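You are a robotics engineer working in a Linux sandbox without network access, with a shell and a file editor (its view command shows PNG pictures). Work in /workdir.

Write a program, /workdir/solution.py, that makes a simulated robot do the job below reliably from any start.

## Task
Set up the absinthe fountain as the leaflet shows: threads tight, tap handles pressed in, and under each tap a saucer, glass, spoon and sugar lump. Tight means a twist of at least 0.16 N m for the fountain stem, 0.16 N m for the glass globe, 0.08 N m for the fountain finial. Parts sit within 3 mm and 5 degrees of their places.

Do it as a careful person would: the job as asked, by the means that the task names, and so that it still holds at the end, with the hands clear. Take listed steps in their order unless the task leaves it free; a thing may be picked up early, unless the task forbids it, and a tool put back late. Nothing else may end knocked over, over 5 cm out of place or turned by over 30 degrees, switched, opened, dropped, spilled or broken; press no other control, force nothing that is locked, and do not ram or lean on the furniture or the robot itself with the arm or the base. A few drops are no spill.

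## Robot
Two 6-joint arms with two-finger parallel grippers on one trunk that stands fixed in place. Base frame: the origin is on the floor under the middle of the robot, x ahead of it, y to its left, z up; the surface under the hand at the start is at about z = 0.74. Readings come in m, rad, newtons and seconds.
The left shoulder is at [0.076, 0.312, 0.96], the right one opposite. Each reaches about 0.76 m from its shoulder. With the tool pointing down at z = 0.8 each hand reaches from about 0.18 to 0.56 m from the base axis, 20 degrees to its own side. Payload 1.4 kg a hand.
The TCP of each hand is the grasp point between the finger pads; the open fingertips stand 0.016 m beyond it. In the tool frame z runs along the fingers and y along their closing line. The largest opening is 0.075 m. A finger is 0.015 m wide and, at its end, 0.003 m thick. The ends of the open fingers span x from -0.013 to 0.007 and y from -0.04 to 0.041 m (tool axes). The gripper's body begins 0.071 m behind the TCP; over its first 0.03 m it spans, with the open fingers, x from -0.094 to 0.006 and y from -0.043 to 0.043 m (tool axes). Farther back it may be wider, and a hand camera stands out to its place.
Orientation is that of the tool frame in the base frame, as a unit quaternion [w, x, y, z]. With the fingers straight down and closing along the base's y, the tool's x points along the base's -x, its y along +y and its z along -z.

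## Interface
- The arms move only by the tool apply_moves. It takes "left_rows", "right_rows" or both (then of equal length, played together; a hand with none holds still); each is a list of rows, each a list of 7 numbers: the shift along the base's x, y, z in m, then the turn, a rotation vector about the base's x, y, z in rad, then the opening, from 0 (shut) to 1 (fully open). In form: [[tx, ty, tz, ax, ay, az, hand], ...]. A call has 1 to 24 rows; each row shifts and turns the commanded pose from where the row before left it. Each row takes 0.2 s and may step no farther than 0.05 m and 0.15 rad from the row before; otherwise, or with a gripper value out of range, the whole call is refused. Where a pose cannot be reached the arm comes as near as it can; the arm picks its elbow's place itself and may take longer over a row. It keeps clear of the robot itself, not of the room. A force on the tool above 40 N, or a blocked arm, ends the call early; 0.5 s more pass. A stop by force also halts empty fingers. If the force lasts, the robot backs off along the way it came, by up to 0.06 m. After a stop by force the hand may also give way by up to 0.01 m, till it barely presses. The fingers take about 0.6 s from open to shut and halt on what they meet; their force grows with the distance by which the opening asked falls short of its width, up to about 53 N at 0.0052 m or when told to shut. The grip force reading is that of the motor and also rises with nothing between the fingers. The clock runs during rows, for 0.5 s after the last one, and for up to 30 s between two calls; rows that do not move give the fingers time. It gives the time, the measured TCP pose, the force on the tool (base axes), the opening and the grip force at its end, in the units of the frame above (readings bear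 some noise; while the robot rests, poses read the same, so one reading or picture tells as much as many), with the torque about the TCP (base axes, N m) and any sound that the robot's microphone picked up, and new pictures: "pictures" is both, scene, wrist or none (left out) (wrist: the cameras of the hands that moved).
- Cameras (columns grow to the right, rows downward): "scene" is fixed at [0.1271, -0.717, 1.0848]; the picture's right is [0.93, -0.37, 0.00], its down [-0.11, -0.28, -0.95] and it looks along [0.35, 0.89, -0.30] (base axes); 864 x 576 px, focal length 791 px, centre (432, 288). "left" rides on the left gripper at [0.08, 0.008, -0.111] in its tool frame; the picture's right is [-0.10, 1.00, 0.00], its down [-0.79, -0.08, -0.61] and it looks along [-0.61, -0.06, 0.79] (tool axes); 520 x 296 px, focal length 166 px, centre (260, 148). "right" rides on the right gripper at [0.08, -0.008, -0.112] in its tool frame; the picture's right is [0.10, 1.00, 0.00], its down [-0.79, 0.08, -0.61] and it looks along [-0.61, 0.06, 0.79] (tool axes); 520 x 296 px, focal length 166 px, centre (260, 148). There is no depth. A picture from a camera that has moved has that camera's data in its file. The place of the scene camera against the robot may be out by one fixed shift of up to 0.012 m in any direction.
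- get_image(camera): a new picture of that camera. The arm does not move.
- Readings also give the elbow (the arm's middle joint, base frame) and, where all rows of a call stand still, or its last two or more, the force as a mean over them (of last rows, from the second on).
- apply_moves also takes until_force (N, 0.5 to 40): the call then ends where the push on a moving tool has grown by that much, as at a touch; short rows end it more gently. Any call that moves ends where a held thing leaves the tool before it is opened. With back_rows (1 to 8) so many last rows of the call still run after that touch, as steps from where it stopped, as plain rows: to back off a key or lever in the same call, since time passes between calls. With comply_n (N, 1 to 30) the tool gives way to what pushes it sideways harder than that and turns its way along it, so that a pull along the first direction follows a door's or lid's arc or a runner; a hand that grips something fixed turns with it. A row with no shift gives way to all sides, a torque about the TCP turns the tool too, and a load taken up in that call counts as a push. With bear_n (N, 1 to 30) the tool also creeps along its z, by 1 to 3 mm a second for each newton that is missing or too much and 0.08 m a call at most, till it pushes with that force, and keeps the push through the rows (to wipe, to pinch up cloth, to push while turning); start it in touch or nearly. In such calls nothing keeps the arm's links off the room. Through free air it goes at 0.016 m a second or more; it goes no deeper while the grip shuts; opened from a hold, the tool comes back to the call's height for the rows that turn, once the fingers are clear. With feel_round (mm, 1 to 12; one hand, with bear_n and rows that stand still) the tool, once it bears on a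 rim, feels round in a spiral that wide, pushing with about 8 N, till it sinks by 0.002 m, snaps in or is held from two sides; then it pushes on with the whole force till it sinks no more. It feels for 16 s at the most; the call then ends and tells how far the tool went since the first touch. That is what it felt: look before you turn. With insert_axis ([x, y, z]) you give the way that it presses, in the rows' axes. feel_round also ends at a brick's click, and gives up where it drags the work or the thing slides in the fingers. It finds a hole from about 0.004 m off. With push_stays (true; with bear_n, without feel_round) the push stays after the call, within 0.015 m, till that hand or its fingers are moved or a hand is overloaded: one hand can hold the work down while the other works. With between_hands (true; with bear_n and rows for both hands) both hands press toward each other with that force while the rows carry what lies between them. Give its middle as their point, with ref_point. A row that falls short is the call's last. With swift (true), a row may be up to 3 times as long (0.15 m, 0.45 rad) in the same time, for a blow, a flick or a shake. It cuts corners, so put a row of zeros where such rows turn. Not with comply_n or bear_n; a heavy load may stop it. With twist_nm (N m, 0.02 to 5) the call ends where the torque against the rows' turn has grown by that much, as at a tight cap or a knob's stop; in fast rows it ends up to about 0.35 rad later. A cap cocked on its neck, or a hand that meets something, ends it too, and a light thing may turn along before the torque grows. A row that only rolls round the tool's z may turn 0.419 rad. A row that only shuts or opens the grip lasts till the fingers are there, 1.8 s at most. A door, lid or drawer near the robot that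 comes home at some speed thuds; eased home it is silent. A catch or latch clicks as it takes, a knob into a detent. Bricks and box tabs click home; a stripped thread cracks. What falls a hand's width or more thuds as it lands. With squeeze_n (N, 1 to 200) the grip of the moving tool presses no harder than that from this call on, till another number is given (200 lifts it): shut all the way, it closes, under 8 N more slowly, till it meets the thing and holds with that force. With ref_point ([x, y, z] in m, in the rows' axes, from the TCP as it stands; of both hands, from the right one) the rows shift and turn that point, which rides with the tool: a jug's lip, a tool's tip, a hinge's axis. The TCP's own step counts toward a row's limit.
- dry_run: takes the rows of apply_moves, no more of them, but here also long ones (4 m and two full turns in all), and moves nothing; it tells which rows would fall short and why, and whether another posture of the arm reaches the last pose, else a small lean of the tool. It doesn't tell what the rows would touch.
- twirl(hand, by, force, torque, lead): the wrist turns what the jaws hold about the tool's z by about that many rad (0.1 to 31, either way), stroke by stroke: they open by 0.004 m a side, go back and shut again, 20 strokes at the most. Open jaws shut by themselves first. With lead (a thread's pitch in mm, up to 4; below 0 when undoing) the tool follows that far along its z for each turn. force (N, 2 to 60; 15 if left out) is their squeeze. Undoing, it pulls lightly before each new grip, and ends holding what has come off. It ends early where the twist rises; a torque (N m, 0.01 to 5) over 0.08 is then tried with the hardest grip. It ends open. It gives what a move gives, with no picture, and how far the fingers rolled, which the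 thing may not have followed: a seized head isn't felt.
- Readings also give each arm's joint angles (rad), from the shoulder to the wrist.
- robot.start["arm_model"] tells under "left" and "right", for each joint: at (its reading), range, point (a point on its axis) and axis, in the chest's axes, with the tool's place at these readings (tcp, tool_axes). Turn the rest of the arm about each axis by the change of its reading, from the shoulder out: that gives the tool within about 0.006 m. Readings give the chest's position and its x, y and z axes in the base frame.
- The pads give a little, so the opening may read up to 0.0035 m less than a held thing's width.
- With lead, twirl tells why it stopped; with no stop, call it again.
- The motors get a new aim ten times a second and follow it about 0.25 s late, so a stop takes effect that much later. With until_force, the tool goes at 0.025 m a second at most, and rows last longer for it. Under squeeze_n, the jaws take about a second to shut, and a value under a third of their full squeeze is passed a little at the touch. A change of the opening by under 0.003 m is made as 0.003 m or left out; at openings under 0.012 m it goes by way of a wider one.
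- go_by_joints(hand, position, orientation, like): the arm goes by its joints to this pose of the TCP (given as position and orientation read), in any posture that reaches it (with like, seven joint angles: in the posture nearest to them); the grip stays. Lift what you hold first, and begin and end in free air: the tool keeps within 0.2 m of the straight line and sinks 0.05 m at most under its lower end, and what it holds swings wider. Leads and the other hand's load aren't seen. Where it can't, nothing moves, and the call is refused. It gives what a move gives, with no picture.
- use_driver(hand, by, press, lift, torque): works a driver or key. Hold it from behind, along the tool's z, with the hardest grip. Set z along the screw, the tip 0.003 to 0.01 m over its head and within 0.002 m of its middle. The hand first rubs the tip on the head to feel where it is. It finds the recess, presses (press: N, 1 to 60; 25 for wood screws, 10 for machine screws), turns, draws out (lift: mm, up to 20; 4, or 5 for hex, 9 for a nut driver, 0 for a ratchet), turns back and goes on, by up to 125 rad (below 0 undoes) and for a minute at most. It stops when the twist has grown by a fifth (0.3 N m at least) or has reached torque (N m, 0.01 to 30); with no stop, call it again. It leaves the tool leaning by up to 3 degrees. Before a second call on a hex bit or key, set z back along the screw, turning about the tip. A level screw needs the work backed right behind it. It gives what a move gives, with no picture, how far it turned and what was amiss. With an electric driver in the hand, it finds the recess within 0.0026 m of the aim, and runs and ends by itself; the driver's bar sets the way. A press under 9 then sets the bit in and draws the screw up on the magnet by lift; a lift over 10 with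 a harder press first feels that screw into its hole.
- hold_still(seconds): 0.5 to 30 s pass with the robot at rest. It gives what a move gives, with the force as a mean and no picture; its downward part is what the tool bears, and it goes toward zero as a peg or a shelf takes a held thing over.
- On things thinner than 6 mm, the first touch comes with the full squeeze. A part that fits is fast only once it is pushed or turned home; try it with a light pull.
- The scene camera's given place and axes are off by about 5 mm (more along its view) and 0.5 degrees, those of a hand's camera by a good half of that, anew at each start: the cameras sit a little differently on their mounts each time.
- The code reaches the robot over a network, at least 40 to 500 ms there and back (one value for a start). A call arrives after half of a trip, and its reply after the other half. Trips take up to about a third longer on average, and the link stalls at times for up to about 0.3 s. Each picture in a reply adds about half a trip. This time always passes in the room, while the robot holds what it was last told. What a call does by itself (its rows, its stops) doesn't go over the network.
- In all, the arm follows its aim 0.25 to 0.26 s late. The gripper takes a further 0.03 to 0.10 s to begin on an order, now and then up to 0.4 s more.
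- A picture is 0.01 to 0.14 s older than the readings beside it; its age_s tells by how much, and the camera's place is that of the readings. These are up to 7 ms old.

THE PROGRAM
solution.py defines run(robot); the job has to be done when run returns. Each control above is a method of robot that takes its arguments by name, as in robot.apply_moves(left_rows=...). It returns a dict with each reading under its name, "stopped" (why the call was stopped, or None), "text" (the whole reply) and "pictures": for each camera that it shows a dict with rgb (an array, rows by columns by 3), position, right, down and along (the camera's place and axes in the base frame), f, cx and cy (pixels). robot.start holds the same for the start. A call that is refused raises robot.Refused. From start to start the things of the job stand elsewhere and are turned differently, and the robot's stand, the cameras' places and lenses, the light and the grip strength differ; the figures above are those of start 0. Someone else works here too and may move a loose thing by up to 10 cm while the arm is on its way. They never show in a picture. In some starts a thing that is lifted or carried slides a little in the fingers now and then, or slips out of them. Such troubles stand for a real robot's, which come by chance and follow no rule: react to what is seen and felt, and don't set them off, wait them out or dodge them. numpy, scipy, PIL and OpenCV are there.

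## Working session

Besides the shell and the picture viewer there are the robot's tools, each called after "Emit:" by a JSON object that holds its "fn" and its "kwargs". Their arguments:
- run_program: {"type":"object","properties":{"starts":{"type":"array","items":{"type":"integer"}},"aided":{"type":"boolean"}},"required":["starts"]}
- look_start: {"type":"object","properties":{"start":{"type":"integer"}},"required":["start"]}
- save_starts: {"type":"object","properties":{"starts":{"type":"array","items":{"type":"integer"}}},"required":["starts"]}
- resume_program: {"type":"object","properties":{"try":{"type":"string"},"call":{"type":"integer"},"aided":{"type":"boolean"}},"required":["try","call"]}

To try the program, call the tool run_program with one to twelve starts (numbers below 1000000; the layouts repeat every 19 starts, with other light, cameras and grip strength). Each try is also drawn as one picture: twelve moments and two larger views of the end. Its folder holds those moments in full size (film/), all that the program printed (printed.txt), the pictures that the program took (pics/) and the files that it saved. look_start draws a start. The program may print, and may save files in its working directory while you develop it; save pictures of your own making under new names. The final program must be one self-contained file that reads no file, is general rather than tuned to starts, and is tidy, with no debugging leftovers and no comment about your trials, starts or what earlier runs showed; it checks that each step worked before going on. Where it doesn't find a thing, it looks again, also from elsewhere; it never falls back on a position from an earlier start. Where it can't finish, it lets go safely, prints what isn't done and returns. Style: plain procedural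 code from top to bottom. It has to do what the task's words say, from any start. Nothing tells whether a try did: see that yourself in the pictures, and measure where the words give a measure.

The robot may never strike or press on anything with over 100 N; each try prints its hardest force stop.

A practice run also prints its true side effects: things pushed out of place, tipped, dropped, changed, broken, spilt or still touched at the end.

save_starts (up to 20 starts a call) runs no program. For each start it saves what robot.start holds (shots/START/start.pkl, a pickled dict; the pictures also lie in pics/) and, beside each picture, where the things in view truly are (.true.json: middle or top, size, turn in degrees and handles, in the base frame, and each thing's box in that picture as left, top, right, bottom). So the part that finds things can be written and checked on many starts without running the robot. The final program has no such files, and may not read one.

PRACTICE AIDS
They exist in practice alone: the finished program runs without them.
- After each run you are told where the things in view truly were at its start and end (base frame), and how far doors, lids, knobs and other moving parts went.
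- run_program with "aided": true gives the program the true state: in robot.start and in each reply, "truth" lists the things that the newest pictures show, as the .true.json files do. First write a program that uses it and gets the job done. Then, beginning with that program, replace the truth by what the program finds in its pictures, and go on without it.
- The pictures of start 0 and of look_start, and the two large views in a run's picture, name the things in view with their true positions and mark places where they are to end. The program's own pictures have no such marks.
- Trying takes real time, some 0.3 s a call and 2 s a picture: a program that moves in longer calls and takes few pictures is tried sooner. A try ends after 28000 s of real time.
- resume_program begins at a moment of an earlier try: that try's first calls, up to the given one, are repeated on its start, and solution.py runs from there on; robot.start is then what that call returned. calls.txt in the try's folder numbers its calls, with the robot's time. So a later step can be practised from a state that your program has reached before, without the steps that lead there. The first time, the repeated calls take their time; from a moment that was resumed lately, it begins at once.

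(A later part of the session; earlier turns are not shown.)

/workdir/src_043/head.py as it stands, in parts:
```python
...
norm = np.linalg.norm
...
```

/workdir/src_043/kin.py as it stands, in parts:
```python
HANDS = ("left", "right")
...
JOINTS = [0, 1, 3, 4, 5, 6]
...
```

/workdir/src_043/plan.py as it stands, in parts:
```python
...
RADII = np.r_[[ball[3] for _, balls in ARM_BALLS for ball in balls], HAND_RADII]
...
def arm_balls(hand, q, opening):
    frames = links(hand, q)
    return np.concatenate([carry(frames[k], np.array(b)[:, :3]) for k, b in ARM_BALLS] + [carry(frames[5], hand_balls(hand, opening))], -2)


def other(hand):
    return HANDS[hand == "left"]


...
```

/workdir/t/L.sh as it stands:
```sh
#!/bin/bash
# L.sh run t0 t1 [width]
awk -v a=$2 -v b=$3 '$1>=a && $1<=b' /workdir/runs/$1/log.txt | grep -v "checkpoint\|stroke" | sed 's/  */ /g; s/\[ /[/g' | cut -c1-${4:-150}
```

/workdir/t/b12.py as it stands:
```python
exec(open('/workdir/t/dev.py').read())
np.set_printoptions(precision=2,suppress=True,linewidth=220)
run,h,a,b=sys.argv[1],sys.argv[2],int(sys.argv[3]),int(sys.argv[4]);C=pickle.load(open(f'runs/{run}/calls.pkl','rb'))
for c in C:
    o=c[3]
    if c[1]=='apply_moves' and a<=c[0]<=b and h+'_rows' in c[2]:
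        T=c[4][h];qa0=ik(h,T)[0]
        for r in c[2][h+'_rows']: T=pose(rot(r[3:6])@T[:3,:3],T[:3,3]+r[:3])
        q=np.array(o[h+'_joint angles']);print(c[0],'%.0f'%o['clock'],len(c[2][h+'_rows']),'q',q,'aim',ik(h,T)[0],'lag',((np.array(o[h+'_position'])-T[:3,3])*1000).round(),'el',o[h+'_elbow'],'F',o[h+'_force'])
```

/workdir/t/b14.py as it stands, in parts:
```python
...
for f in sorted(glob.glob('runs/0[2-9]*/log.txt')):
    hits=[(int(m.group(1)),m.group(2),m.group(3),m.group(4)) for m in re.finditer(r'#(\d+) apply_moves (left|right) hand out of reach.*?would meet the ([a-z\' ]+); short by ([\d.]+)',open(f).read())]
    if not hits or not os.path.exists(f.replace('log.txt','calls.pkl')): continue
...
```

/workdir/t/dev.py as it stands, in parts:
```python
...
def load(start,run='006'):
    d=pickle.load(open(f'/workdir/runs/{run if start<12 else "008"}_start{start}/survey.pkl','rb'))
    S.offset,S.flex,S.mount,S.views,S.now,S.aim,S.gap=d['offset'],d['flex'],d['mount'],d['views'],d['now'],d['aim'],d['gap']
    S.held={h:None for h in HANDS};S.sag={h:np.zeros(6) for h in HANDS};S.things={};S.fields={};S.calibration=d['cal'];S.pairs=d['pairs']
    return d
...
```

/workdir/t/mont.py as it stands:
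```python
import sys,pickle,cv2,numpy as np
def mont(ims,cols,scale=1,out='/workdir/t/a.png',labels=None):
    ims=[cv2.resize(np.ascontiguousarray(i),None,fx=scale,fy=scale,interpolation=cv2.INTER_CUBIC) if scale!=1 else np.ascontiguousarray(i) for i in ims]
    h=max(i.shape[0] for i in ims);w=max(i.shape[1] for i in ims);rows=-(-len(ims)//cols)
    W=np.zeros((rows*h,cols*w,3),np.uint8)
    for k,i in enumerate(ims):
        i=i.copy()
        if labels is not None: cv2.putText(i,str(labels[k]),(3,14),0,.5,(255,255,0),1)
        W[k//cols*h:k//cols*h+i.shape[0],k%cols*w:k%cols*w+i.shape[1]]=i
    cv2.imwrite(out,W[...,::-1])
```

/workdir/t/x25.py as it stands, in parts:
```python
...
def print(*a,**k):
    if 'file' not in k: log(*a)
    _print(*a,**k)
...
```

```bash
cd /workdir; grep -n "#" runs/043_start40/log.txt | tail -12 | cut -c1-250 | head -6; python3 t/b12.py 043_start40 left 2000 2300 | tail -22 | head -18 | cut -c1-200
```

```text
175: 1372    #758 apply_moves heard: snap
207: 1553    #865 apply_moves heard: snap
435: 3169    #1774 apply_moves left hand out of reach, approached as far as the arm can: row 3 (row 3: the arm would meet the robot's body; short by 0.009 m and 0.0 rad)
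437: 3183    #1779 apply_moves stopped in row 17 (left hand): the arm was blocked; the commanded pose is now the measured one
439: 3187    #1780 apply_moves left hand out of reach, approached as far as the arm can: row 1 (row 1: joint 3, 4 at its end (1 is at the shoulder); short by 0.008 m and 0.017 rad)
441: 3188    #1781 apply_moves left hand out of reach, approached as far as the arm can: row 1 (row 1: joint 3, 4 at its end (1 is at the shoulder); short by 0.007 m and 0.017 rad)
```

```bash
cd /workdir; cat > t/b15.py <<'E'
exec(open('/workdir/t/dev.py').read())
import re
np.set_printoptions(precision=3,suppress=True,linewidth=220)
Q={h:[] for h in HANDS}
for f in sorted(glob.glob('runs/0[34]*/calls.pkl')):
    bad={int(m.group(1)) for m in re.finditer(r'#(\d+) apply_moves (left|right) hand out of reach',open(f.replace('calls.pkl','log.txt')).read())}
    for c in pickle.load(open(f,'rb')):
        if c[1]=='apply_moves' and not any(c[0]-k in bad for k in range(6)):
            for h in HANDS:
                if h+'_rows' in c[2]: Q[h].append(np.r_[np.array(c[3][h+'_joint angles'])[JOINTS],np.array(c[3][other(h)+'_joint angles'])[JOINTS]])
pickle.dump(Q,open('t/allq.pkl','wb'))
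for h in HANDS:
    q=np.unique(np.round(np.array(Q[h]),2),axis=0);B=arm_balls(h,q[:,:6],.05);O=arm_balls(other(h),q[:,6:],.05);print(h,len(q))
    D=np.array([(norm(b[::2,None]-o[::2],axis=2)-RADII[::2,None]-RADII[::2]).min() for b,o in zip(B,O)]);print(' arms',np.sort(D)[[0,3,10,30,100]])
    E=B[:,3]
    for z0,z1 in((.9,1),(1,1.05),(1.05,1.1),(1.1,1.15),(1.15,1.3)):
        print(' elbow z',z0,[('%.3f'%E[m,0].min() if m.any() else '-') for y0 in(0,.05,.1,.15) for m in [(E[:,2]>z0)&(E[:,2]<z1)&(np.abs(E[:,1])>y0)&(np.abs(E[:,1])<y0+.05)]])
    E=B[:,-1]
    for z0,z1 in((.7,.82),(.82,.86),(.86,.9),(.9,.94),(.94,1),(1,1.1)):
        print(' cam z',z0,[('%.3f'%E[m,0].min() if m.any() else '-') for y0 in np.arange(0,.5,.06) for m in [(E[:,2]>z0)&(E[:,2]<z1)&(np.abs(E[:,1])>y0)&(np.abs(E[:,1])<y0+.06)]])
    print(' q3 low',np.sort(q[:,2])[[0,3,10,30,100]])
E
python3 t/b15.py;  python3 t/b12.py 043_start40 left 1770 1780 | cut -c1-200
```

```text
left 27992
 arms [-0.002  0.001  0.004  0.009  0.018]
 elbow z 0.9 ['0.119', '0.238', '0.258', '-']
 elbow z 1 ['0.116', '0.176', '0.241', '0.283']
 elbow z 1.05 ['0.116', '0.121', '0.204', '0.256']
 elbow z 1.1 ['-', '0.113', '0.120', '-0.054']
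 elbow z 1.15 ['-', '-', '0.114', '-0.066']
 cam z 0.7 ['0.205', '0.179', '0.182', '0.213', '0.209', '0.210', '0.195', '0.190', '0.202']
 cam z 0.82 ['0.173', '0.174', '0.179', '0.181', '0.230', '0.196', '0.178', '0.181', '0.191']
 cam z 0.86 ['0.166', '0.158', '0.139', '0.148', '0.176', '0.156', '0.159', '0.165', '0.165']
 cam z 0.9 ['0.148', '0.177', '0.138', '0.154', '0.174', '0.146', '0.142', '0.159', '0.166']
 cam z 0.94 ['0.150', '0.156', '0.150', '0.137', '0.141', '0.155', '0.148', '0.143', '0.138']
 cam z 1 ['0.142', '0.166', '0.149', '0.140', '0.161', '0.140', '0.136', '0.146', '0.132']
 q3 low [0.31 0.34 0.38 0.43 0.5 ]
right 14059
 arms [0.001 0.002 0.006 0.018 0.027]
 elbow z 0.9 ['-', '-', '-', '-']
 elbow z 1 ['0.134', '0.191', '0.250', '0.288']
 elbow z 1.05 ['0.107', '0.112', '0.208', '0.255']
 elbow z 1.1 ['-', '0.103', '0.116', '0.202']
 elbow z 1.15 ['-', '-', '0.090', '0.094']
 cam z 0.7 ['0.205', '0.191', '0.203', '0.214', '0.181', '0.192', '0.329', '0.215', '-']
 cam z 0.82 ['0.202', '0.217', '0.204', '0.190', '0.179', '0.191', '0.315', '0.200', '-']
 cam z 0.86 ['0.187', '0.149', '0.163', '0.150', '0.175', '0.172', '0.211', '0.301', '-']
 cam z 0.9 ['0.171', '0.149', '0.165', '0.142', '0.135', '0.160', '0.253', '0.157', '0.152']
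 cam z 0.94 ['0.140', '0.167', '0.158', '0.178', '0.232', '0.181', '0.267', '0.289', '0.305']
 cam z 1 ['0.197', '0.141', '0.161', '0.187', '0.158', '0.172', '0.163', '0.164', '0.261']
 q3 low [0.25 0.31 0.38 0.45 0.55]
1770 3166 1 q [ 1.33  1.33  0.    0.47  1.22  1.95 -1.7 ] aim [ 1.33  1.37  0.42  1.25  1.95 -1.7 ] lag [-0. -1.  4.] el [0.1259, 0.031, 1.022] F [1.0, -0.2, 0.4]
1772 3167 2 q [ 1.33  1.35  0.    0.48  1.21  1.96 -1.73] aim [ 1.33  1.38  0.41  1.25  1.95 -1.73] lag [-1.  0.  0.] el [0.1258, 0.0311, 1.0188] F [-0.7, 5.6, 0.3]
1773 3169 2 q [ 1.33  1.34  0.    0.47  1.2   1.96 -1.73] aim [ 1.33  1.38  0.4   1.25  1.95 -1.73] lag [-0. -0. -0.] el [0.1258, 0.0311, 1.0188] F [-0.9, 4.9, 0.7]
1774 3170 6 q [ 1.33  1.35  0.    0.5   1.18  1.95 -1.73] aim [ 1.34  1.41  0.49  1.13  1.95 -1.71] lag [ 6.  1. 33.] el [0.1251, 0.03, 1.0178] F [0.3, -0.7, 1.1]
1775 3172 3 q [ 1.33  1.35  0.    0.5   1.18  1.95 -1.73] aim [ 1.33  1.35  0.5   1.17  1.95 -1.73] lag [ 0. -0. -0.] el [0.1251, 0.03, 1.0178] F [0.1, -0.6, 1.0]
1776 3174 9 q [ 1.32  1.39  0.    0.27  1.36  1.95 -1.74] aim [ 1.32  1.39  0.25  1.37  1.95 -1.74] lag [-1.  1. -3.] el [0.129, 0.0292, 1.007] F [-0.3, 0.5, 0.6]
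1777 3178 17 q [ 0.66  0.91  0.    0.01  1.29  1.75 -1.22] aim [ 0.65  0.61  0.59  0.99  1.75 -1.21] lag [ 3. -4. -3.] el [0.2413, 0.161, 1.1221] F [-1.9, 1.4, -2.4]
1778 3183 17 q [-0.04  0.25  0.    0.04  1.14  1.54 -0.67] aim [-0.06 -0.2   0.95  0.6   1.53 -0.65] lag [ 7. -5. 13.] el [0.1449, 0.303, 1.2162] F [0.5, 0.1, 2.5]
1779 3187 17 q [-0.6   0.94  0.    0.03  1.57  1.54 -0.11] aim [-0.63 -0.07  1.67  1.19  1.52 -0.16] lag [179. 112.  45.] el [0.2519, 0.4309, 1.116] F [-1.3, -1.4, -2.5]
1780 3188 10 q [-0.6   0.94  0.    0.03  1.57  1.54 -0.11] aim [-0.63 -0.07  1.67  1.19  1.52 -0.16] lag [180. 112.  45.] el [0.253, 0.4309, 1.1161] F [-0.7, 0.0, -1.1]
```

```bash
cd /workdir; ls runs/043_start53 runs/043_start53/film | head -50 | tr '\n' ' '; cat t/yaws.py t/tt.py; python3 t/yaws.py 043 | cut -c1-260
```

```text
runs/043_start53: calls.pkl calls.txt cp_bar.pkl cp_end.pkl cp_finial.pkl cp_finial_started.pkl cp_glass1.pkl cp_glass2.pkl cp_globe.pkl cp_globe_started.pkl cp_guard.pkl cp_handle1.pkl cp_handle2.pkl cp_lid.pkl cp_saucer1.pkl cp_saucer2.pkl cp_spoon1.pkl cp_spoon2.pkl cp_stem.pkl cp_stem_started.pkl cp_stock.pkl cp_sugar1.pkl cp_sugar2.pkl cp_washer.pkl film film.png fits log.txt ov pics printed.txt solution.py views.pkl  runs/043_start53/film: 00_0s.png 01_77s.png 02_196s.png 03_307s.png 04_586s.png 05_899s.png 06_1233s.png 07_1691s.png 08_2312s.png 09_2699s.png 10_3149s.png 11_3655s.png import sys,pickle,glob,re
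for d in sorted(glob.glob(f'/workdir/runs/{sys.argv[1]}*')):
    L=open(d+'/log.txt').read()
    m=re.search(r'(\d+) checkpoint globe call',L)
    if not m: continue
    t0=float(m.group(1));cur={};last=None;out=[]
    marks=[(float(a),b) for a,b in re.findall(r'(\d+) checkpoint (\w+) call',L)]
    for c in pickle.load(open(d+'/calls.pkl','rb')):
        o=c[3];clock=o.get('clock',0) or clock
        for t in o.get('truth') or []:
            for k in('plinth','stem','bar','globe'):
                if t['name'].endswith(k): cur[k]=t.get('yaw')
        if clock>=t0-15 and len(cur)==4:
            s=(cur['plinth'],cur['stem'],cur['bar'],cur['globe'])
            if last is None: base=s;out.append('bar-plinth %d:'%((s[2]-s[0]+90)%180-90))
            elif s!=last: out.append('%s[%s]'%(next((b for a,b in marks if a>=clock),'end')[:7].replace('handle','h'),' '.join('%d'%((a-b+180)%360-180) for a,b in zip(s,base))))
            last=s
    keep=[o for i,o in enumerate(out) if i==len(out)-1 or o.split('[')[0]!=out[i+1].split('[')[0]]
    print(d.split('/')[-1],' '.join(keep))
import sys,pickle
run,kind=sys.argv[1:3];a=float(sys.argv[3]) if len(sys.argv)>3 else 0;b=float(sys.argv[4]) if len(sys.argv)>4 else 1e9
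last={}
for c in pickle.load(open(f'/workdir/runs/{run}/calls.pkl','rb')):
    o=c[3];clock=o.get('clock',clock if 'clock' in dir() else 0)
    for t in o.get('truth') or []:
        if kind in t['name']:
            s=(tuple(round(x*1000) for x in t['centre']),t.get('yaw'),t.get('tilt'))
            if s not in last and a<=clock<=b: print(c[0],'%.0f'%clock,t['name'],*s)
            last[s]=1
043_start28 bar-plinth -1: h1[0 0 1 0] h2[0 0 1 0]
043_start38 bar-plinth 0: h1[0 0 -3 0] h2[0 0 0 0]
043_start39 bar-plinth -1: h2[0 0 1 0]
043_start40 bar-plinth 1: h1[0 0 -1 0] h2[0 1 -2 1]
043_start42 bar-plinth 0: end[0 0 -23 0]
043_start51 bar-plinth 0: end[0 0 -14 0]
043_start52 bar-plinth 1: h1[0 0 -1 0] h2[0 0 1 0]
043_start53 bar-plinth 0: h1[0 0 0 0] h2[0 0 7 0] glass2[0 0 5 0]
043_start54 bar-plinth -1: h1[0 0 1 0] h2[0 0 3 0]
043_start55 bar-plinth 0: h1[0 0 0 0]
043_start68 bar-plinth -1: h1[0 0 0 1] end[0 0 10 1]
043_start69 bar-plinth 0: h1[0 0 -1 0] h2[0 0 0 0]
```

```bash
cd /workdir; bash t/L.sh 043_start51 1290 1680 170; python3 t/tt.py 043_start51 handle 1290 1680 | head -30
```

```text
 1292 dab [-0.2 0.8 0. ] [-0.5 1.3 0. ] h 9.0 mouth 9.7 F[-0.5 -2.3 -0.8] M[0.01, 0.0, -0.01] gap 23.2 grip 30
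 1298 dab [-1. -0.3 0. ] [-1.5 -0.8 0. ] h 12.0 mouth 9.7 F[0.4 -0.4 0.5] M[-0.01, 0.0, 0.03] gap 23.2 grip 31
 1312 dab [1.2 1. -0. ] [1.4 1. -0. ] h 9.4 mouth 9.7 F[-0.7 -0.6 0.9] M[-0.02, 0.0, 0.02] gap 23.2 grip 30
 1322 dab [-0.2 -0.2 0. ] [0.3 -0.4 -0. ] h 8.1 mouth 9.7 F[-1.1 -2.7 0.6] M[-0.07, 0.01, 0.03] gap 23.2 grip 31
 1329 dab [0.1 -2.2 -0. ] [1.4 -2.2 -0. ] h 6.9 mouth 9.7 F[-2.1 -4.9 1.2] M[-0.03, -0.05, 0.01] gap 23.2 grip 30
 1331 at 0.0 push 0.0 [-0.6 -0.1 2.5] F[1.3 1.9 0.5] M[0.01, 0.01, 0.02] gap 23.2 grip 30
 1331 #743 apply_moves heard: snap
 1336 press 16.1 [-0.4 -0.8 0.3] F[-0.5 -2.1 -1.9] M[0.02, -0.06, -0.03] gap 23.2 grip 30
 1341 #748 apply_moves heard: pop
 1345 squared [0. 0. 0.7] [1. -0.5 -0.3] F[-0.8 -3.9 -0.2] M[-0.06, 0.0, -0.05] gap 23.2 grip 30
 1345 #751 apply_moves heard: snap
 1350 [97] inspect handle 1 d[-2. 1.4 -0.7] r[-1.4 -0.6 0.4] sup [16 22] [68 18]
 1350 [99] inspect bar d[0.3 -0.1 0.8] r[-0.1 0. -1.4] sup [11 19] [168 140]
 1350 off [-0.4 1.8 -1.6] 2.3 deg
 1370 [101] inspect handle 1 d[-1.8 1.6 1. ] r[-1.6 -0.5 0.9] sup [14 21 7 16 16] [77 22 36 48 24]
 1370 [103] inspect bar d[0.7 0.1 0.4] r[-0.1 0. -1.4] sup [12 18 26 13 18] [174 147 156 97 143]
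 1370 off [-0.6 2. 0.5] 2.8 deg
 1370 TRUE handle 1 par [-70.5 -342. ] nom [-70.5 -342. ] z -8 yaw 37 tilt 105
 1370 TROUBLE the plinth is not where it was put
 1421 [105] found 0.67 plinth d[-2.7 -1.7 -0.1] r[0. -0. 1.3] sup [50 54 54 57] [323 277 278 251]
 1457 [106] place bar d[-0.5 -2.3 0. ] r[-0.1 0. -0.4] sup [43 58 50] [150 143 142]
 1457 [107] inspect handle 1 d[0. 0. 0.] r[0. 0. 0.] sup [] []
 1457 [107] inspect bar d[0. 0. 0.] r[0. 0. 0.] sup [] []
 1457 off [-0. -0. 0.] 12.2 deg
 1475 [107] inspect handle 1 d[1.4 1.7 0. ] r[-1. 0. -0.1] sup [35 28 35] [114 112 95]
 1475 [109] inspect bar d[0.1 1. -0. ] r[-0. -0. 0.2] sup [46 64 50] [113 150 152]
 1475 off [1.1 1. 0. ] 12.0 deg
 1475 TRUE handle 1 par [-70.5 -342. ] nom [-70.5 -342. ] z -8 yaw 37 tilt 105
 1475 TROUBLE the handle 1 sits off its place
 1475 ===== handle 1 right c3.0 at [0. 0. 28.6] w5/27 p40/39 to [366.9 167.6 979.9] final
 1490 [111] place handle 1 d[-0.7 -1.4 -0.3] r[0. 0.1 0.4] sup [28] [64]
 1494 [112] place handle 1 d[-1.5 -0.9 -0.3] r[0. 0. -1.5] sup [39 33] [71 79]
 1500 [113] place handle 1 d[-0.2 -0.1 -0.2] r[0. -0. 2.2] sup [40 33 31] [62 74 60]
 1506 shut, expected 5.4 F[-0.2 -0.1 0.1] M[0.02, 0.06, -0.02] gap 5.4 grip 32
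 1508 [114] hold handle 1 d[-0.6 0.1 -0.6] r[-0.1 0.1 0. ] sup [23] [44]
 1517 [115] hold handle 1 d[-1.3 -0.1 0.2] r[0.1 -0. -0. ] sup [30 34] [40 43]
 1517 [116] align handle 1 d[0.2 0.1 1.4] r[0.1 -0. 0. ] sup [24 32] [33 46]
 1517 [118] align bar d[-1.7 -1. 0.5] r[-0.2 0.1 1.3] sup [36 63] [108 158]
 1519 settle blocked [-0.2 0.8 1.4] [0.9 4.3 24.6] F[-2.2 -1.4 -5. ] M[-0.17, -0.05, -0.04] gap 5.4 grip 32
 1523 settle blocked [-0.6 0.9 17.2] [-0.6 0.6 16.9] F[0.5 2.3 -5.4] M[-0.1, 0.05, -0.05] gap 5.4 grip 32
 1525 [120] align handle 1 d[0.3 -0.2 0.2] r[0.1 0.3 0. ] sup [26 38] [26 33]
 1525 [122] align bar d[1.6 -0.4 -1.2] r[-0. 0. -0.4] sup [40 64] [103 164]
 1528 settle blocked [0.7 0.6 14.6] [1.7 -0. 14.4] F[0.1 1.2 -6. ] M[-0.02, 0.01, -0.06] gap 5.4 grip 31
 1531 dab [0. 0. 0.] [-0.7 0.4 0. ] h -1.8 mouth 9.7 F[-0.8 -1.9 -2.4] M[0.3, -0.05, 0.0] gap 5.4 grip 32
 1537 press 16.1 [-0.7 0.2 -1.3] F[-1.9 -1.6 0.1] M[-0.17, 0.08, 0.04] gap 5.4 grip 31
 1542 press 19.6 [0.3 -1. -1.4] F[-2.1 -1.7 -1.4] M[-0.19, 0.01, 0.03] gap 5.4 grip 31
 1548 press 23.0 [-0.4 -0.1 -1. ] F[1.6 2.3 3.4] M[-0.37, 0.09, 0.0] gap 5.4 grip 31
 1550 TROUBLE the handle 1 did not snap in
 1560 [124] hold handle 1 d[0.3 -0.3 0.1] r[0. -0.1 -0. ] sup [23 33] [36 23]
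 1560 [125] align handle 1 d[0.9 -0.1 1.1] r[0. 0.1 0. ] sup [30 29] [39 18]
 1560 [127] align bar d[1.7 -0.7 0. ] r[0.1 -0. -0.7] sup [38 61] [105 143]
 1562 settle blocked [0.3 1. 1.4] [1.3 2.4 26. ] F[0.8 3.3 -3.5] M[-0.26, 0.06, -0.01] gap 5.4 grip 31
 1566 settle blocked [0.9 0.3 19.2] [0.8 -0.1 18.9] F[-2.2 0.3 -7.2] M[-0.21, 0.03, -0.01] gap 5.4 grip 31
 1568 [129] align handle 1 d[0.1 -0.1 -0.2] r[0.1 0.2 0.1] sup [34 34] [34 22]
 1568 [131] align bar d[-0.1 0.9 -0.6] r[0.1 -0. -0.3] sup [38 61] [101 142]
 1573 settle blocked [0.8 1.4 16.5] [2.3 2.3 16.7] F[-0.6 1.4 -3.5] M[-0.12, 0.03, 0.05] gap 5.4 grip 32
 1576 dab [0. 0. 0.] [-0.2 -0.9 0. ] h -3.4 mouth 9.7 F[-1.7 -1.2 -1.6] M[0.03, 0.01, 0.03] gap 5.4 grip 31
 1581 press 16.1 [-0.8 2. -1.3] F[1. 1.3 -0.8] M[-0.26, 0.11, 0.07] gap 5.4 grip 31
 1587 press 19.6 [0.5 1.5 -1.9] F[-0.2 0.2 2.3] M[-0.32, 0.08, 0.03] gap 5.4 grip 31
 1592 press 23.0 [-0.5 1.8 -2. ] F[0.3 1.1 2.9] M[-0.32, 0.11, 0.0] gap 5.4 grip 31
 1595 TROUBLE the handle 1 did not snap in
 1605 [133] hold handle 1 d[-0.1 0.2 -0.2] r[-0.1 -0.4 0.1] sup [28 36] [45 43]
 1605 [134] align handle 1 d[-0.1 0.1 0.4] r[-0. -0.5 0.1] sup [28 34] [44 46]
 1605 [136] align bar d[-0.4 -1.6 0.2] r[-0.1 0. 0. ] sup [39 65] [101 155]
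 1609 settle blocked [0.9 -0.1 16.6] [2.4 1. 41.5] F[0. 4.7 -9.6] M[-0.04, 0.02, -0.05] gap 5.4 grip 31
 1611 [138] align handle 1 d[0.4 0.1 0.1] r[-0. 0.4 0.1] sup [31 30] [42 50]
 1611 [140] align bar d[-0.8 0.6 0.3] r[-0.2 0. 0.1] sup [34 63] [107 164]
 1613 settle blocked [0.5 0.1 0.9] [2.3 1.9 24.6] F[0.9 2.1 -2.8] M[0.03, -0.05, 0.02] gap 5.4 grip 32
 1617 settle blocked [0.4 1. 16.8] [1.7 2.1 41.6] F[1.4 3.5 -8.8] M[-0.19, -0.01, -0.08] gap 5.4 grip 32
 1620 dab [0. 0. 0.] [-0.5 -0.4 0. ] h -3.6 mouth 9.7 F[-1.3 0.6 -6.4] M[0.25, -0.15, -0.01] gap 5.4 grip 32
 1625 press 16.1 [-0.5 0.1 -2.2] F[4.7 5.5 -0.1] M[-0.28, 0.11, 0.01] gap 5.4 grip 31
 1631 press 19.6 [0.4 -0.1 -2.2] F[0.6 2.7 -3.1] M[-0.22, -0.01, -0.04] gap 5.4 grip 31
 1637 press 23.0 [0.2 -0.5 -2. ] F[4.6 7.5 -2.1] M[-0.33, 0.12, -0.08] gap 5.4 grip 31
 1639 TROUBLE the handle 1 did not snap in
 1644 ===== aside handle 1 [424.7 -6.5 736.4] 0.0
 1644 #888 apply_moves heard: pop
 1650 [142] hold handle 1 d[-0.7 -0.7 -0. ] r[0.2 -0.6 -0.2] sup [56] [78]
 1656 [143] place handle 1 d[-0.5 0.3 -0. ] r[0. 0.1 -0. ] sup [58] [106]
 1656 ===== handle 1 right c6.9 at [0. 0. 26.7] w7/29 p44/44 to [367.3 165.4 979.8] final
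 1660 [144] place handle 1 d[-0.3 1.6 0.1] r[0. -0. -0.7] sup [52] [83]
 1663 [145] place handle 1 d[0.4 -1.3 -0.1] r[0. -0. -0.1] sup [51 57] [80 96]
 1666 [146] place handle 1 d[0.2 -0.3 -0. ] r[0. -0. -0.3] sup [51 58 57] [83 100 96]
 1671 shut, expected 6.6 F[0.5 0.4 -0.1] M[-0.03, 0.0, 0.02] gap 0.0 grip 4
 1675 TROUBLE the handle 1 was not between the fingers
811 1490 tap handle (371, 175, 996) 79.0 0
826 1508 tap handle (371, 174, 998) 79.0 1
832 1519 tap handle (371, 174, 997) 79.0 0
833 1521 tap handle (371, 174, 996) 79.0 0
834 1523 tap handle (372, 174, 997) 80.0 0
835 1525 tap handle (372, 174, 996) 80.0 0
850 1560 tap handle (372, 173, 996) 79.0 0
852 1562 tap handle (371, 173, 995) 79.0 1
854 1566 tap handle (371, 173, 996) 79.0 1
876 1611 tap handle (370, 174, 998) 78.0 1
880 1617 tap handle (370, 174, 997) 78.0 1
883 1625 tap handle (370, 173, 995) 78.0 1
886 1639 tap handle (370, 174, 998) 78.0 2
888 1649 tap handle (435, 7, 792) 25.0 5
```

```bash
cd /workdir; for s in 28 53 54 55 69; do echo "-- $s"; awk '/checkpoint sugar2/{f=1} f' runs/043_start$s/log.txt | grep "off \|TRUE" | sed 's/  */ /g; s/\[ /[/g' | awk '/ off /{o=$0; sub(/^ *[0-9]+ off/,"",o)} /TRUE/{sub(/^ *[0-9]+ TRUE/,""); print $0, "| seen", o}'; done; bash t/L.sh 043_start28 3330 3480 160 | grep -v "place\|neighbour"
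```

```text
-- 28
 saucer 1 par [-0.9 1. ] nom [-0.9 1. ] z 9 yaw -6 tilt 0 | seen  [-0.8 2. -0.3] 1.5 deg
 glass 1 par [1. -1.] nom [0.1 -0. ] z 66 yaw 3 tilt 0 | seen  [1.2 -2.2 0.7] 1.0 deg
 spoon 1 par [-1.1 -0.6] nom [-1. -0.6] z 130 yaw 0 tilt 0 | seen  [-2.5 0.4 -0.4] 1.5 deg
 sugar 1 par [-2.9 1.6] nom [-3.9 1. ] z 139 yaw -1 tilt 0 | seen  [-2. 0.8 -0.9] 1.8 deg
 saucer 2 par [-0.1 0. ] nom [-0.1 0. ] z 9 yaw 17 tilt 0 | seen  [-0.7 -0.6 -0.2] 0.2 deg
 glass 2 par [0. 0.] nom [-0.1 0. ] z 66 yaw -22 tilt 0 | seen  [0.1 0.2 0.9] 1.5 deg
 spoon 2 par [-0.1 1. ] nom [-0.2 1. ] z 130 yaw 1 tilt 0 | seen  [-0.1 1.7 -0.7] 0.5 deg
 sugar 2 par [0.1 -1. ] nom [-0.1 0. ] z 139 yaw 1 tilt 0 | seen  [0.2 -0.9 -0.2] 1.1 deg
-- 53
 saucer 1 par [0.3 -1.4] nom [0.3 -1.4] z 9 yaw 30 tilt 0 | seen  [-1. -0.9 0.7] 0.5 deg
 glass 1 par [1. 1.] nom [1.3 -0.4] z 66 yaw -5 tilt 0 | seen  [0.8 0.6 1.1] 1.2 deg
 spoon 1 par [-1.2 1.8] nom [0.1 1.3] z 130 yaw 1 tilt 0 | seen  [-0. 1.9 -1.7] 0.3 deg
 sugar 1 par [-0.8 -0.8] nom [-0.7 0.6] z 139 yaw 0 tilt 0 | seen  [-1.5 -0.5 -0.2] 1.7 deg
 saucer 2 par [-1.3 2.4] nom [-1.3 2.4] z 9 yaw 40 tilt 0 | seen  [-1.1 1.1 -0.4] 0.8 deg
 glass 2 par [1. -2.] nom [-0.3 0.4] z 66 yaw 14 tilt 0 | seen  [1.3 -1.2 1.5] 0.2 deg
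 spoon 2 par [-2.2 0.8] nom [-2.5 1.2] z 130 yaw 1 tilt 0 | seen  [-1.9 0.9 -0.8] 0.8 deg
 sugar 2 par [0.2 0.2] nom [-2.3 1.4] z 139 yaw 0 tilt 0 | seen  [0.6 -0.5 -0.5] 1.6 deg
-- 54
 saucer 1 par [0.1 0.9] nom [0.1 0.9] z 9 yaw 8 tilt 0 | seen  [0.4 -0.1 -0.5] 0.1 deg
 glass 1 par [0. 1.] nom [0.1 1.9] z 66 yaw 33 tilt 0 | seen  [-0. 1.3 1.3] 0.6 deg
 spoon 1 par [-0.1 0.9] nom [-0. 2.8] z 130 yaw 0 tilt 0 | seen  [0.6 0.7 -2.1] 0.3 deg
 sugar 1 par [0.1 -0.9] nom [0.1 1.9] z 139 yaw -1 tilt 0 | seen  [0.4 -1. -0.5] 2.1 deg
 saucer 2 par [-1.1 0.1] nom [-1.1 0.1] z 9 yaw -24 tilt 0 | seen  [-1.7 -0.7 0.3] 0.8 deg
 glass 2 par [0. 0.] nom [-1.1 0.1] z 66 yaw -40 tilt 0 | seen  [0.1 0.3 0.6] 0.4 deg
 spoon 2 par [0.9 -0.1] nom [-0.2 -0. ] z 130 yaw 0 tilt 0 | seen  [0.5 0.3 -0.3] 0.9 deg
 sugar 2 par [-0.9 0.1] nom [-1.1 0.1] z 139 yaw -1 tilt 0 | seen  [0.1 -0. -0.5] 1.8 deg
-- 55
 saucer 1 par [-0.8 -1.3] nom [-0.8 -1.3] z 9 yaw -28 tilt 0 | seen  [-0.6 -1.1 -0.8] 1.1 deg
 glass 1 par [0. 2.] nom [-0.8 0.7] z 66 yaw 23 tilt 0 | seen  [0.2 0.1 0.1] 1.7 deg
 spoon 1 par [0.8 -1.2] nom [0.1 -0.5] z 130 yaw 0 tilt 0 | seen  [1.4 -0.3 -1.4] 0.8 deg
 sugar 1 par [-0.8 1.2] nom [-0.8 0.7] z 139 yaw 1 tilt 0 | seen  [-0.8 0.9 -0.6] 1.1 deg
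 saucer 2 par [-0.2 0.3] nom [-0.2 0.3] z 9 yaw -11 tilt 0 | seen  [-1.5 0.7 -0.4] 0.2 deg
 glass 2 par [0. 0.] nom [-0.2 0.3] z 66 yaw 34 tilt 0 | seen  [0.3 -0.4 0.9] 0.6 deg
 spoon 2 par [0.8 -0.2] nom [0.6 0.1] z 130 yaw 0 tilt 0 | seen  [0.7 0.5 -0.8] 0.3 deg
 sugar 2 par [-0.8 -1.8] nom [-0.2 -1.7] z 139 yaw 0 tilt 0 | seen  [-0.3 -2. -0.6] 0.7 deg
-- 69
 saucer 1 par [0.3 -1.6] nom [0.3 -1.6] z 9 yaw -29 tilt 0 | seen  [-1.2 -0.9 -0.2] 0.8 deg
 glass 1 par [0. 1.] nom [0.3 -0.6] z 66 yaw -35 tilt 0 | seen  [0.1 1. 0.7] 0.6 deg
 spoon 1 par [-0.2 0.2] nom [0.1 -0.4] z 130 yaw 1 tilt 0 | seen  [-0.9 1.9 0.1] 2.8 deg
 sugar 1 par [0.2 0.8] nom [0.3 0.4] z 139 yaw 0 tilt 0 | seen  [0.8 0.6 -0.5] 1.5 deg
 saucer 2 par [-0.3 -0.4] nom [-0.3 -0.4] z 9 yaw 44 tilt 0 | seen  [-0.1 -0.5 -0.5] 0.7 deg
 glass 2 par [-2. 1.] nom [-2.3 0.6] z 66 yaw -2 tilt 0 | seen  [-1. 1.8 1.3] 0.4 deg
 spoon 2 par [0.8 0.2] nom [-1.6 0.9] z 130 yaw 1 tilt 0 | seen  [-0.7 -0.5 -0.9] 0.6 deg
 sugar 2 par [0.2 -1.2] nom [-1.3 -0.4] z 139 yaw 2 tilt 0 | seen  [0.3 -0.9 -0.6] 1.4 deg
 3338 [357] hold spoon 2 d[0.2 -0.2 0.4] r[0. 0. 0.1] sup [45 51] [67 121]
 3338 [358] align spoon 2 d[-0.1 -0.1 0.7] r[-0. 0.1 0.1] sup [45 49] [69 122]
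 3338 [360] align glass 2 d[0.4 -0.7 2.2] r[-0.1 -0. -0. ] sup [44 44] [176 134]
 3347 [362] align spoon 2 d[-0.2 -0.3 0.1] r[-0.1 0.1 0.3] sup [43 50] [67 134]
 3347 [364] align glass 2 d[-0.2 0.2 1.1] r[-0.1 0. -0. ] sup [45 47] [175 136]
 3353 [366] align spoon 2 d[-0.1 -0. -0. ] r[-0.1 -0. 0.2] sup [42 50] [66 136]
 3353 [368] align glass 2 d[-0.3 0.8 -0.1] r[-0.1 0. -0. ] sup [47 45] [174 139]
 3362 hover [-0.5 -0.5 0.6] F[-0.2 0.5 -0.6] M[0.01, 0.04, 0.0] gap 9.4 grip 27
 3368 [370] inspect spoon 2 d[-0.3 1.1 -1.6] r[1.1 0.2 0.5] sup [44 50] [154 160]
 3368 [372] inspect glass 2 d[0.3 -0. -0.1] r[-0.1 0. -0. ] sup [41 45] [170 144]
 3368 off [-0.2 1.2 -1.5] 1.3 deg
 3390 [374] inspect spoon 2 d[-1. 0.2 -1.8] r[0.4 0. 0.4] sup [42 49 46 51 46] [156 161 220 270 234]
 3390 [376] inspect glass 2 d[0.3 -0.8 -0.7] r[0.1 -0. 0. ] sup [39 43 50 39 24] [172 138 145 129 134]
 3390 off [-0.8 1.5 -1.1] 0.5 deg
 3390 TRUE spoon 2 par [-0.1 1. ] nom [-0.2 1. ] z 130 yaw 1 tilt 0
 3390 ===== sugar 1 right c6.0 at [0. 0. 11.8] w16/28 p44/44 to [417.6 162.4 886.2] final
 3416 shut, expected 15.6 F[0. 0.2 0. ] M[-0.02, -0.01, -0.01] gap 15.8 grip 4
 3419 [381] hold sugar 1 d[0. -0.6 0. ] r[0. 0.1 -0.1] sup [49] [37]
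 3438 [382] hold sugar 1 d[1.7 -0.1 -0.4] r[0.1 0.2 0.1] sup [68 41] [43 25]
 3438 [383] align sugar 1 d[0.7 -0.2 -1.1] r[0.1 0.1 0.1] sup [67 43] [46 23]
 3438 [385] align spoon 1 d[-1.4 0.5 -0.2] r[-0. 0.1 -0.4] sup [42 43] [236 202]
 3441 [387] align sugar 1 d[0.1 0.1 -0.4] r[0. -0.2 0.1] sup [68 47] [46 20]
 3441 [389] align spoon 1 d[-0.5 -0.7 0.1] r[0. 0.1 -0.1] sup [40 43] [230 190]
 3447 [391] align sugar 1 d[0.3 0. -0.5] r[0. -0.1 0.1] sup [64 37] [47 20]
 3447 [393] align spoon 1 d[0.3 0.3 -0.1] r[0. 0. 0.] sup [41 41] [223 185]
 3457 hover [-0.1 -0.3 1. ] F[0.9 1.6 0. ] M[-0.01, -0.03, 0.02] gap 15.6 grip 5
 3463 [395] inspect sugar 1 d[0.1 -0.6 -1.3] r[0.6 -0.3 -0.1] sup [78 48] [37 40]
 3463 [397] inspect spoon 1 d[0.5 -0.6 -0.4] r[-0. 0. 0.] sup [40 41] [252 193]
 3463 off [-0.1 0. -0.9] 0.7 deg
```

```bash
cd /workdir; python3 t/tt.py 043_start28 lump 3430 4000; python3 t/tt.py 043_start28 spoon 3150 4000 | tail; bash t/L.sh 043_start28 3463 3720 160 | grep -v "place\|neighbour\|align"; bash t/L.sh 043_start53 2690 2990 150 | grep -v "place\|neighbour"; python3 t/tt.py 043_start53 "tap bar" 2500 4000
```

```text
1952 3433 sugar lump (429, 161, 910) 88.0 0
1953 3437 sugar lump (429, 161, 909) 88.0 0
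1957 3440 sugar lump (424, 165, 909) 88.0 1
1958 3441 sugar lump (424, 166, 899) 88.0 1
1961 3444 sugar lump (423, 166, 898) 88.0 1
1962 3445 sugar lump (423, 165, 895) 88.0 1
1963 3446 sugar lump (423, 166, 899) 88.0 1
1964 3447 sugar lump (423, 166, 897) 88.0 1
1969 3452 sugar lump (423, 167, 895) 88.0 1
1972 3456 sugar lump (422, 167, 895) 88.0 1
1973 3457 sugar lump (422, 167, 896) 88.0 1
1974 3458 sugar lump (422, 167, 895) 88.0 0
2007 3520 sugar lump (332, -224, 752) -104.0 0
2008 3522 sugar lump (333, -223, 784) -104.0 0
2011 3528 sugar lump (373, 45, 777) 178.0 3
2014 3531 sugar lump (372, 45, 748) 177.0 2
2015 3533 sugar lump (371, 46, 748) 178.0 2
2016 3534 sugar lump (370, 46, 748) 178.0 2
2017 3535 sugar lump (368, 46, 748) 177.0 2
2018 3537 sugar lump (368, 46, 748) 177.0 0
2034 3566 sugar lump (369, 46, 748) 177.0 0
2035 3568 sugar lump (368, 46, 778) 178.0 0
2036 3570 sugar lump (368, 46, 779) 178.0 0
2038 3577 sugar lump (373, 93, 1242) -125.0 93
2039 3582 sugar lump (446, 467, 1382) -69.0 96
2040 3587 sugar lump (431, 404, 912) -1.0 1
2041 3591 sugar lump (431, 404, 911) -1.0 1
2046 3598 sugar lump (430, 403, 897) -1.0 1
2047 3600 sugar lump (431, 403, 896) 0.0 0
2048 3601 sugar lump (431, 403, 899) 0.0 1
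2049 3602 sugar lump (430, 403, 899) 0.0 1
2050 3603 sugar lump (431, 403, 900) 0.0 1
2054 3607 sugar lump (432, 403, 900) 0.0 1
2055 3608 sugar lump (431, 403, 899) 0.0 2
2056 3609 sugar lump (430, 402, 898) 0.0 1
2058 3611 sugar lump (432, 404, 900) 0.0 2
2059 3613 sugar lump (431, 403, 897) -1.0 2
2061 3615 sugar lump (430, 402, 896) 0.0 1
2062 3616 sugar lump (431, 403, 897) 0.0 2
2071 3626 sugar lump (430, 402, 896) 0.0 2
2072 3627 sugar lump (430, 402, 895) 0.0 0
1900 3347 absinthe spoon (399, 403, 891) 179.0 0
1903 3349 absinthe spoon (399, 402, 891) 179.0 0
1905 3352 absinthe spoon (400, 403, 890) 179.0 0
1909 3355 absinthe spoon (400, 403, 890) 179.0 1
1910 3357 absinthe spoon (400, 404, 890) 179.0 0
1911 3358 absinthe spoon (399, 404, 890) 180.0 1
1912 3359 absinthe spoon (399, 404, 889) 180.0 1
1913 3360 absinthe spoon (398, 403, 888) 180.0 1
1915 3362 absinthe spoon (398, 403, 889) 180.0 1
1916 3364 absinthe spoon (398, 403, 886) 180.0 0
 3463 [395] inspect sugar 1 d[0.1 -0.6 -1.3] r[0.6 -0.3 -0.1] sup [78 48] [37 40]
 3463 [397] inspect spoon 1 d[0.5 -0.6 -0.4] r[-0. 0. 0.] sup [40 41] [252 193]
 3463 off [-0.1 0. -0.9] 0.7 deg
 3490 [399] inspect sugar 1 d[-1.1 -0.1 -1.7] r[0.1 -0.1 -1.5] sup [79 45 42 40 20] [35 36 49 42 52]
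 3490 [401] inspect spoon 1 d[1. -0.4 -0.8] r[-0. 0. 0.1] sup [43 41 48 44 25] [256 185 146 180 266]
 3490 off [-1.8 0.4 -0.9] 1.6 deg
 3490 TRUE sugar 1 par [-2.9 1.6] nom [-3.9 1. ] z 139 yaw -1 tilt 0
 3490 ===== sugar 2 right c1.6 at [0. 0. 11.1] w16/28 p88/88 to [356.4 45. 739.4] stop
 3520 shut, expected 15.6 F[-0.1 0.1 0. ] M[-0.01, -0.01, -0.01] gap 15.8 grip 6
 3523 [406] hold sugar 2 d[-0.4 -0. -0.7] r[-0. 0.5 -0. ] sup [32] [30]
 3529 [407] hold sugar 2 d[0.1 -0.1 1.2] r[0. -0.5 -0. ] sup [48] [32]
 3539 ===== sugar 2 left c2.7 at [0. 0. 11.9] w16/24 p69/69 to [424.5 399. 887. ] final
 3566 shut, expected 15.6 F[0.4 0.3 0.6] M[-0.05, -0.01, 0.01] gap 15.8 grip 6
 3570 [412] hold sugar 2 d[-0.6 0. -0.8] r[0. 0.5 -0. ] sup [56] [28]
 3596 [413] hold sugar 2 d[-0.3 0.3 0.1] r[-0.1 0.5 0. ] sup [60 74] [32 24]
 3626 hover [-0.2 -0.6 0.8] F[1.5 -0.4 -0.1] M[-0.03, 0.02, -0.03] gap 15.8 grip 6
 3632 [426] inspect sugar 2 d[-0.2 -0. -0.2] r[-0.7 0.1 0.1] sup [84 54] [48 40]
 3632 [428] inspect spoon 2 d[0.2 0.5 0.2] r[0. 0. 0.4] sup [48 46] [211 176]
 3632 off [0.4 -0.8 -0.4] 0.8 deg
 3660 [430] inspect sugar 2 d[0.3 -0.2 -1.1] r[-0.8 -0. -0.9] sup [73 55 46 60 55] [27 37 53 61 62]
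 3660 [432] inspect spoon 2 d[0.4 0.5 -0.7] r[-0. -0. 0.] sup [44 46 44 50 43] [213 173 181 251 263]
 3660 off [0.7 -1. -0.5] 1.2 deg
 3660 TRUE sugar 2 par [0.1 -1. ] nom [-0.1 0. ] z 139 yaw 1 tilt 0
 3691 [434] inspect saucer 1 d[-0.9 -0.7 0.5] r[-1.2 1. 0. ] sup [29 36 47 26] [141 168 96 92]
 3691 [436] inspect plinth d[-1.3 -0.1 0.8] r[-0.2 -0.1 -0.2] sup [57 61 0 78] [85 202 0 27]
 3691 off [-1.2 1.9 -1.4] 1.8 deg
 3713 [438] inspect saucer 1 d[-1.1 -1.2 0.9] r[-1.1 0.6 0. ] sup [38 46 25 39 33 42] [163 103 86 110 187 143]
 3713 [440] inspect plinth d[-2. -0.8 0.2] r[-0.1 -0. -0.2] sup [65 0 74 58 63 53] [138 0 30 105 136 130]
 3713 off [-0.8 2. -0.3] 1.5 deg
 3713 TRUE saucer 1 par [-0.9 1. ] nom [-0.9 1. ] z 9 yaw -6 tilt 0
 3713 [442] inspect glass 1 d[-0. -0.1 -1. ] r[-0.1 -0.6 -0. ] sup [31 34 64 16] [126 134 122 120]
 3713 [444] inspect saucer 1 d[-1.4 -0.1 0.3] r[-0.1 0. -0. ] sup [28 37 39 25] [140 180 107 100]
 3713 off [1.3 -2.3 0.8] 0.7 deg
 2690 [287] hold glass 2 d[-0.5 -0.3 0.1] r[0. -0.1 -0.1] sup [48] [172]
 2709 [288] hold glass 2 d[0.1 -1.3 0.8] r[0.2 -0.2 -0.6] sup [38 54] [165 95]
 2709 [289] align glass 2 d[0.2 -0.1 0.9] r[0. -0.1 -0. ] sup [37 54] [170 102]
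 2709 [291] align saucer 2 d[-1.7 -0.4 1.5] r[0.1 0. 0. ] sup [30 34] [121 174]
 2717 [293] align glass 2 d[-0.5 -0.3 0. ] r[0.1 0.3 -0.3] sup [41 55] [169 92]
 2717 [295] align saucer 2 d[-1.6 0.2 0. ] r[0.1 0. 0. ] sup [34 34] [225 176]
 2730 [297] align glass 2 d[0.9 -0.1 -0.7] r[-0. 0.6 0. ] sup [28 61] [158 73]
 2730 [299] align saucer 2 d[-1.1 1.2 -0.2] r[-0.1 0. -0. ] sup [28 37] [222 178]
 2734 hover [0.4 -0.2 2.9] F[0.7 0.8 -1.7] M[-0.01, 0.05, -0.02] gap 61.9 grip 32
 2741 [301] inspect glass 2 d[6. 1.2 -0.3] r[0.8 -0.5 0. ] sup [44 67] [133 93]
 2741 [303] inspect saucer 2 d[0.4 -0.3 0.4] r[0. 0.1 0. ] sup [38 32] [151 175]
 2741 off [5.3 -0.3 -0.8] 1.0 deg
 2766 [305] inspect glass 2 d[4.1 -0.5 -0.5] r[-0.1 0.1 0. ] sup [43 60 37 32 41] [140 96 171 141 172]
 2766 [307] inspect saucer 2 d[2.6 -0.4 0.1] r[0. 0.1 0. ] sup [38 33 40 39 23] [148 180 131 239 179]
 2766 off [1.8 -1. -0.5] 0.1 deg
 2766 TRUE glass 2 par [0. -1.] nom [-1.3 1.4] z 66 yaw 9 tilt 0
 2766 ===== glass 2 left c1.8 at [0. 0. 85.8] w62/75 p49/49 to [427.7 441.9 756.8] final
 2805 shut, expected 62.4 F[-0. 0.2 1.1] M[0.05, 0.05, 0.0] gap 60.5 grip 36
 2807 [312] hold glass 2 d[1.3 -0.2 0.9] r[0.1 0.4 0.1] sup [53] [243]
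 2820 [313] hold glass 2 d[-0.3 -0.5 0.3] r[0.2 -0. 0.2] sup [50 41] [240 120]
 2820 [314] align glass 2 d[0.2 -0.2 -0.4] r[0.1 -0. 0.1] sup [49 42] [243 122]
 2820 [316] align saucer 2 d[0.3 1.1 -1.1] r[0. -0. 0.] sup [21 28] [150 168]
 2831 [318] align glass 2 d[0.3 0.3 0.3] r[-0.2 0.2 -0.1] sup [45 40] [253 112]
 2831 [320] align saucer 2 d[-0.3 -0.2 -0.7] r[0. 0. 0.] sup [23 30] [118 128]
 2837 [322] align glass 2 d[0.3 0.1 0.7] r[0. 0.4 0. ] sup [45 35] [251 99]
 2837 [324] align saucer 2 d[0.7 1.6 0.2] r[-0.1 -0. -0. ] sup [21 26] [109 136]
 2846 hover [-0.5 0.3 1.9] F[1.6 0.2 -1.1] M[-0.02, 0.02, -0.02] gap 60.5 grip 35
 2852 [326] inspect glass 2 d[1.6 1.6 1.1] r[-0.1 -0.4 -0. ] sup [34 51] [231 96]
 2852 [328] inspect saucer 2 d[1.5 -1.7 -0.3] r[0. 0. 0.] sup [45 34] [169 126]
 2852 off [-0.8 2.4 1.4] 0.5 deg
 2872 [330] inspect glass 2 d[1.5 0.3 0.9] r[-0.1 -0.2 -0. ] sup [30 51 32 35 34] [230 100 199 230 164]
 2872 [332] inspect saucer 2 d[2.3 -2.5 -0.1] r[0. 0. 0.] sup [45 32 30 39 36] [165 131 173 185 164]
 2872 off [-1.4 2. 1.1] 0.3 deg
 2872 TRUE glass 2 par [-3. 2.] nom [-4.3 4.4] z 66 yaw 13 tilt 0
 2872 ===== glass 2 left c1.5 at [0. 0. 84.1] w64/75 p22/22 to [429.4 443. 755.2] final
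 2900 shut, expected 64.1 F[-0.6 0.1 0.9] M[-0.04, 0.0, -0.02] gap 63.4 grip 38
 2902 [337] hold glass 2 d[-0.7 -0. -1.3] r[-0. 0.9 0.1] sup [52] [165]
 2914 [338] hold glass 2 d[0. 0. -0.4] r[-0. 0.1 0.1] sup [51 49] [161 90]
 2914 [339] align glass 2 d[0. -0. -0.6] r[-0. 0.1 0. ] sup [50 50] [163 91]
 2914 [341] align saucer 2 d[2.1 -3.4 1.3] r[0. -0. -0.] sup [33 48] [210 115]
 2920 [343] align glass 2 d[0.4 0.1 -1.5] r[-0.1 0.8 0.2] sup [49 43] [160 100]
 2920 [345] align saucer 2 d[0. -0.8 -0. ] r[0. 0. 0.] sup [30 40] [230 117]
 2928 [347] align glass 2 d[-0. 0. 0.4] r[-0. -0.3 0. ] sup [32 53] [141 79]
 2928 [349] align saucer 2 d[0.9 -0.4 -0.6] r[-0.1 0.1 -0. ] sup [40 44] [208 115]
 2931 hover [-0.4 0.1 2.5] F[0. 0.7 -0.9] M[-0.05, -0.02, 0.01] gap 61.9 grip 31
 2937 [351] inspect glass 2 d[0.7 0.9 1.5] r[0.1 -0.4 -0. ] sup [44 57] [161 93]
 2937 [353] inspect saucer 2 d[0.1 0.4 0.3] r[-0.1 0. -0. ] sup [38 47] [147 108]
 2937 off [0.6 -2.2 1.2] 0.5 deg
 2962 [355] inspect glass 2 d[1.1 0.5 0.2] r[-0.6 -0.1 -0. ] sup [43 59 46 29 64] [157 87 211 231 130]
 2962 [357] inspect saucer 2 d[0.3 0.8 -0.3] r[-0.1 0.1 -0. ] sup [40 46 37 49 33] [133 113 173 259 145]
 2962 off [0.9 -2.2 0.4] 0.6 deg
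 2962 TRUE glass 2 par [1. -2.] nom [-0.3 -0.6] z 66 yaw 4 tilt 0
 2962 ===== glass 2 left c1.6 at [0. 0. 85.1] w64/75 p23/23 to [432.2 439.1 755.9] final
 2989 shut, expected 63.7 F[-0.2 0. 0. ] M[-0.02, -0.06, 0.0] gap 64.4 grip 39
1686 2902 tap bar (434, 318, 975) -89.0 1
1689 2905 tap bar (434, 318, 975) -87.0 0
1743 2991 tap bar (434, 318, 975) -88.0 1
1746 2994 tap bar (434, 318, 975) -90.0 0
```

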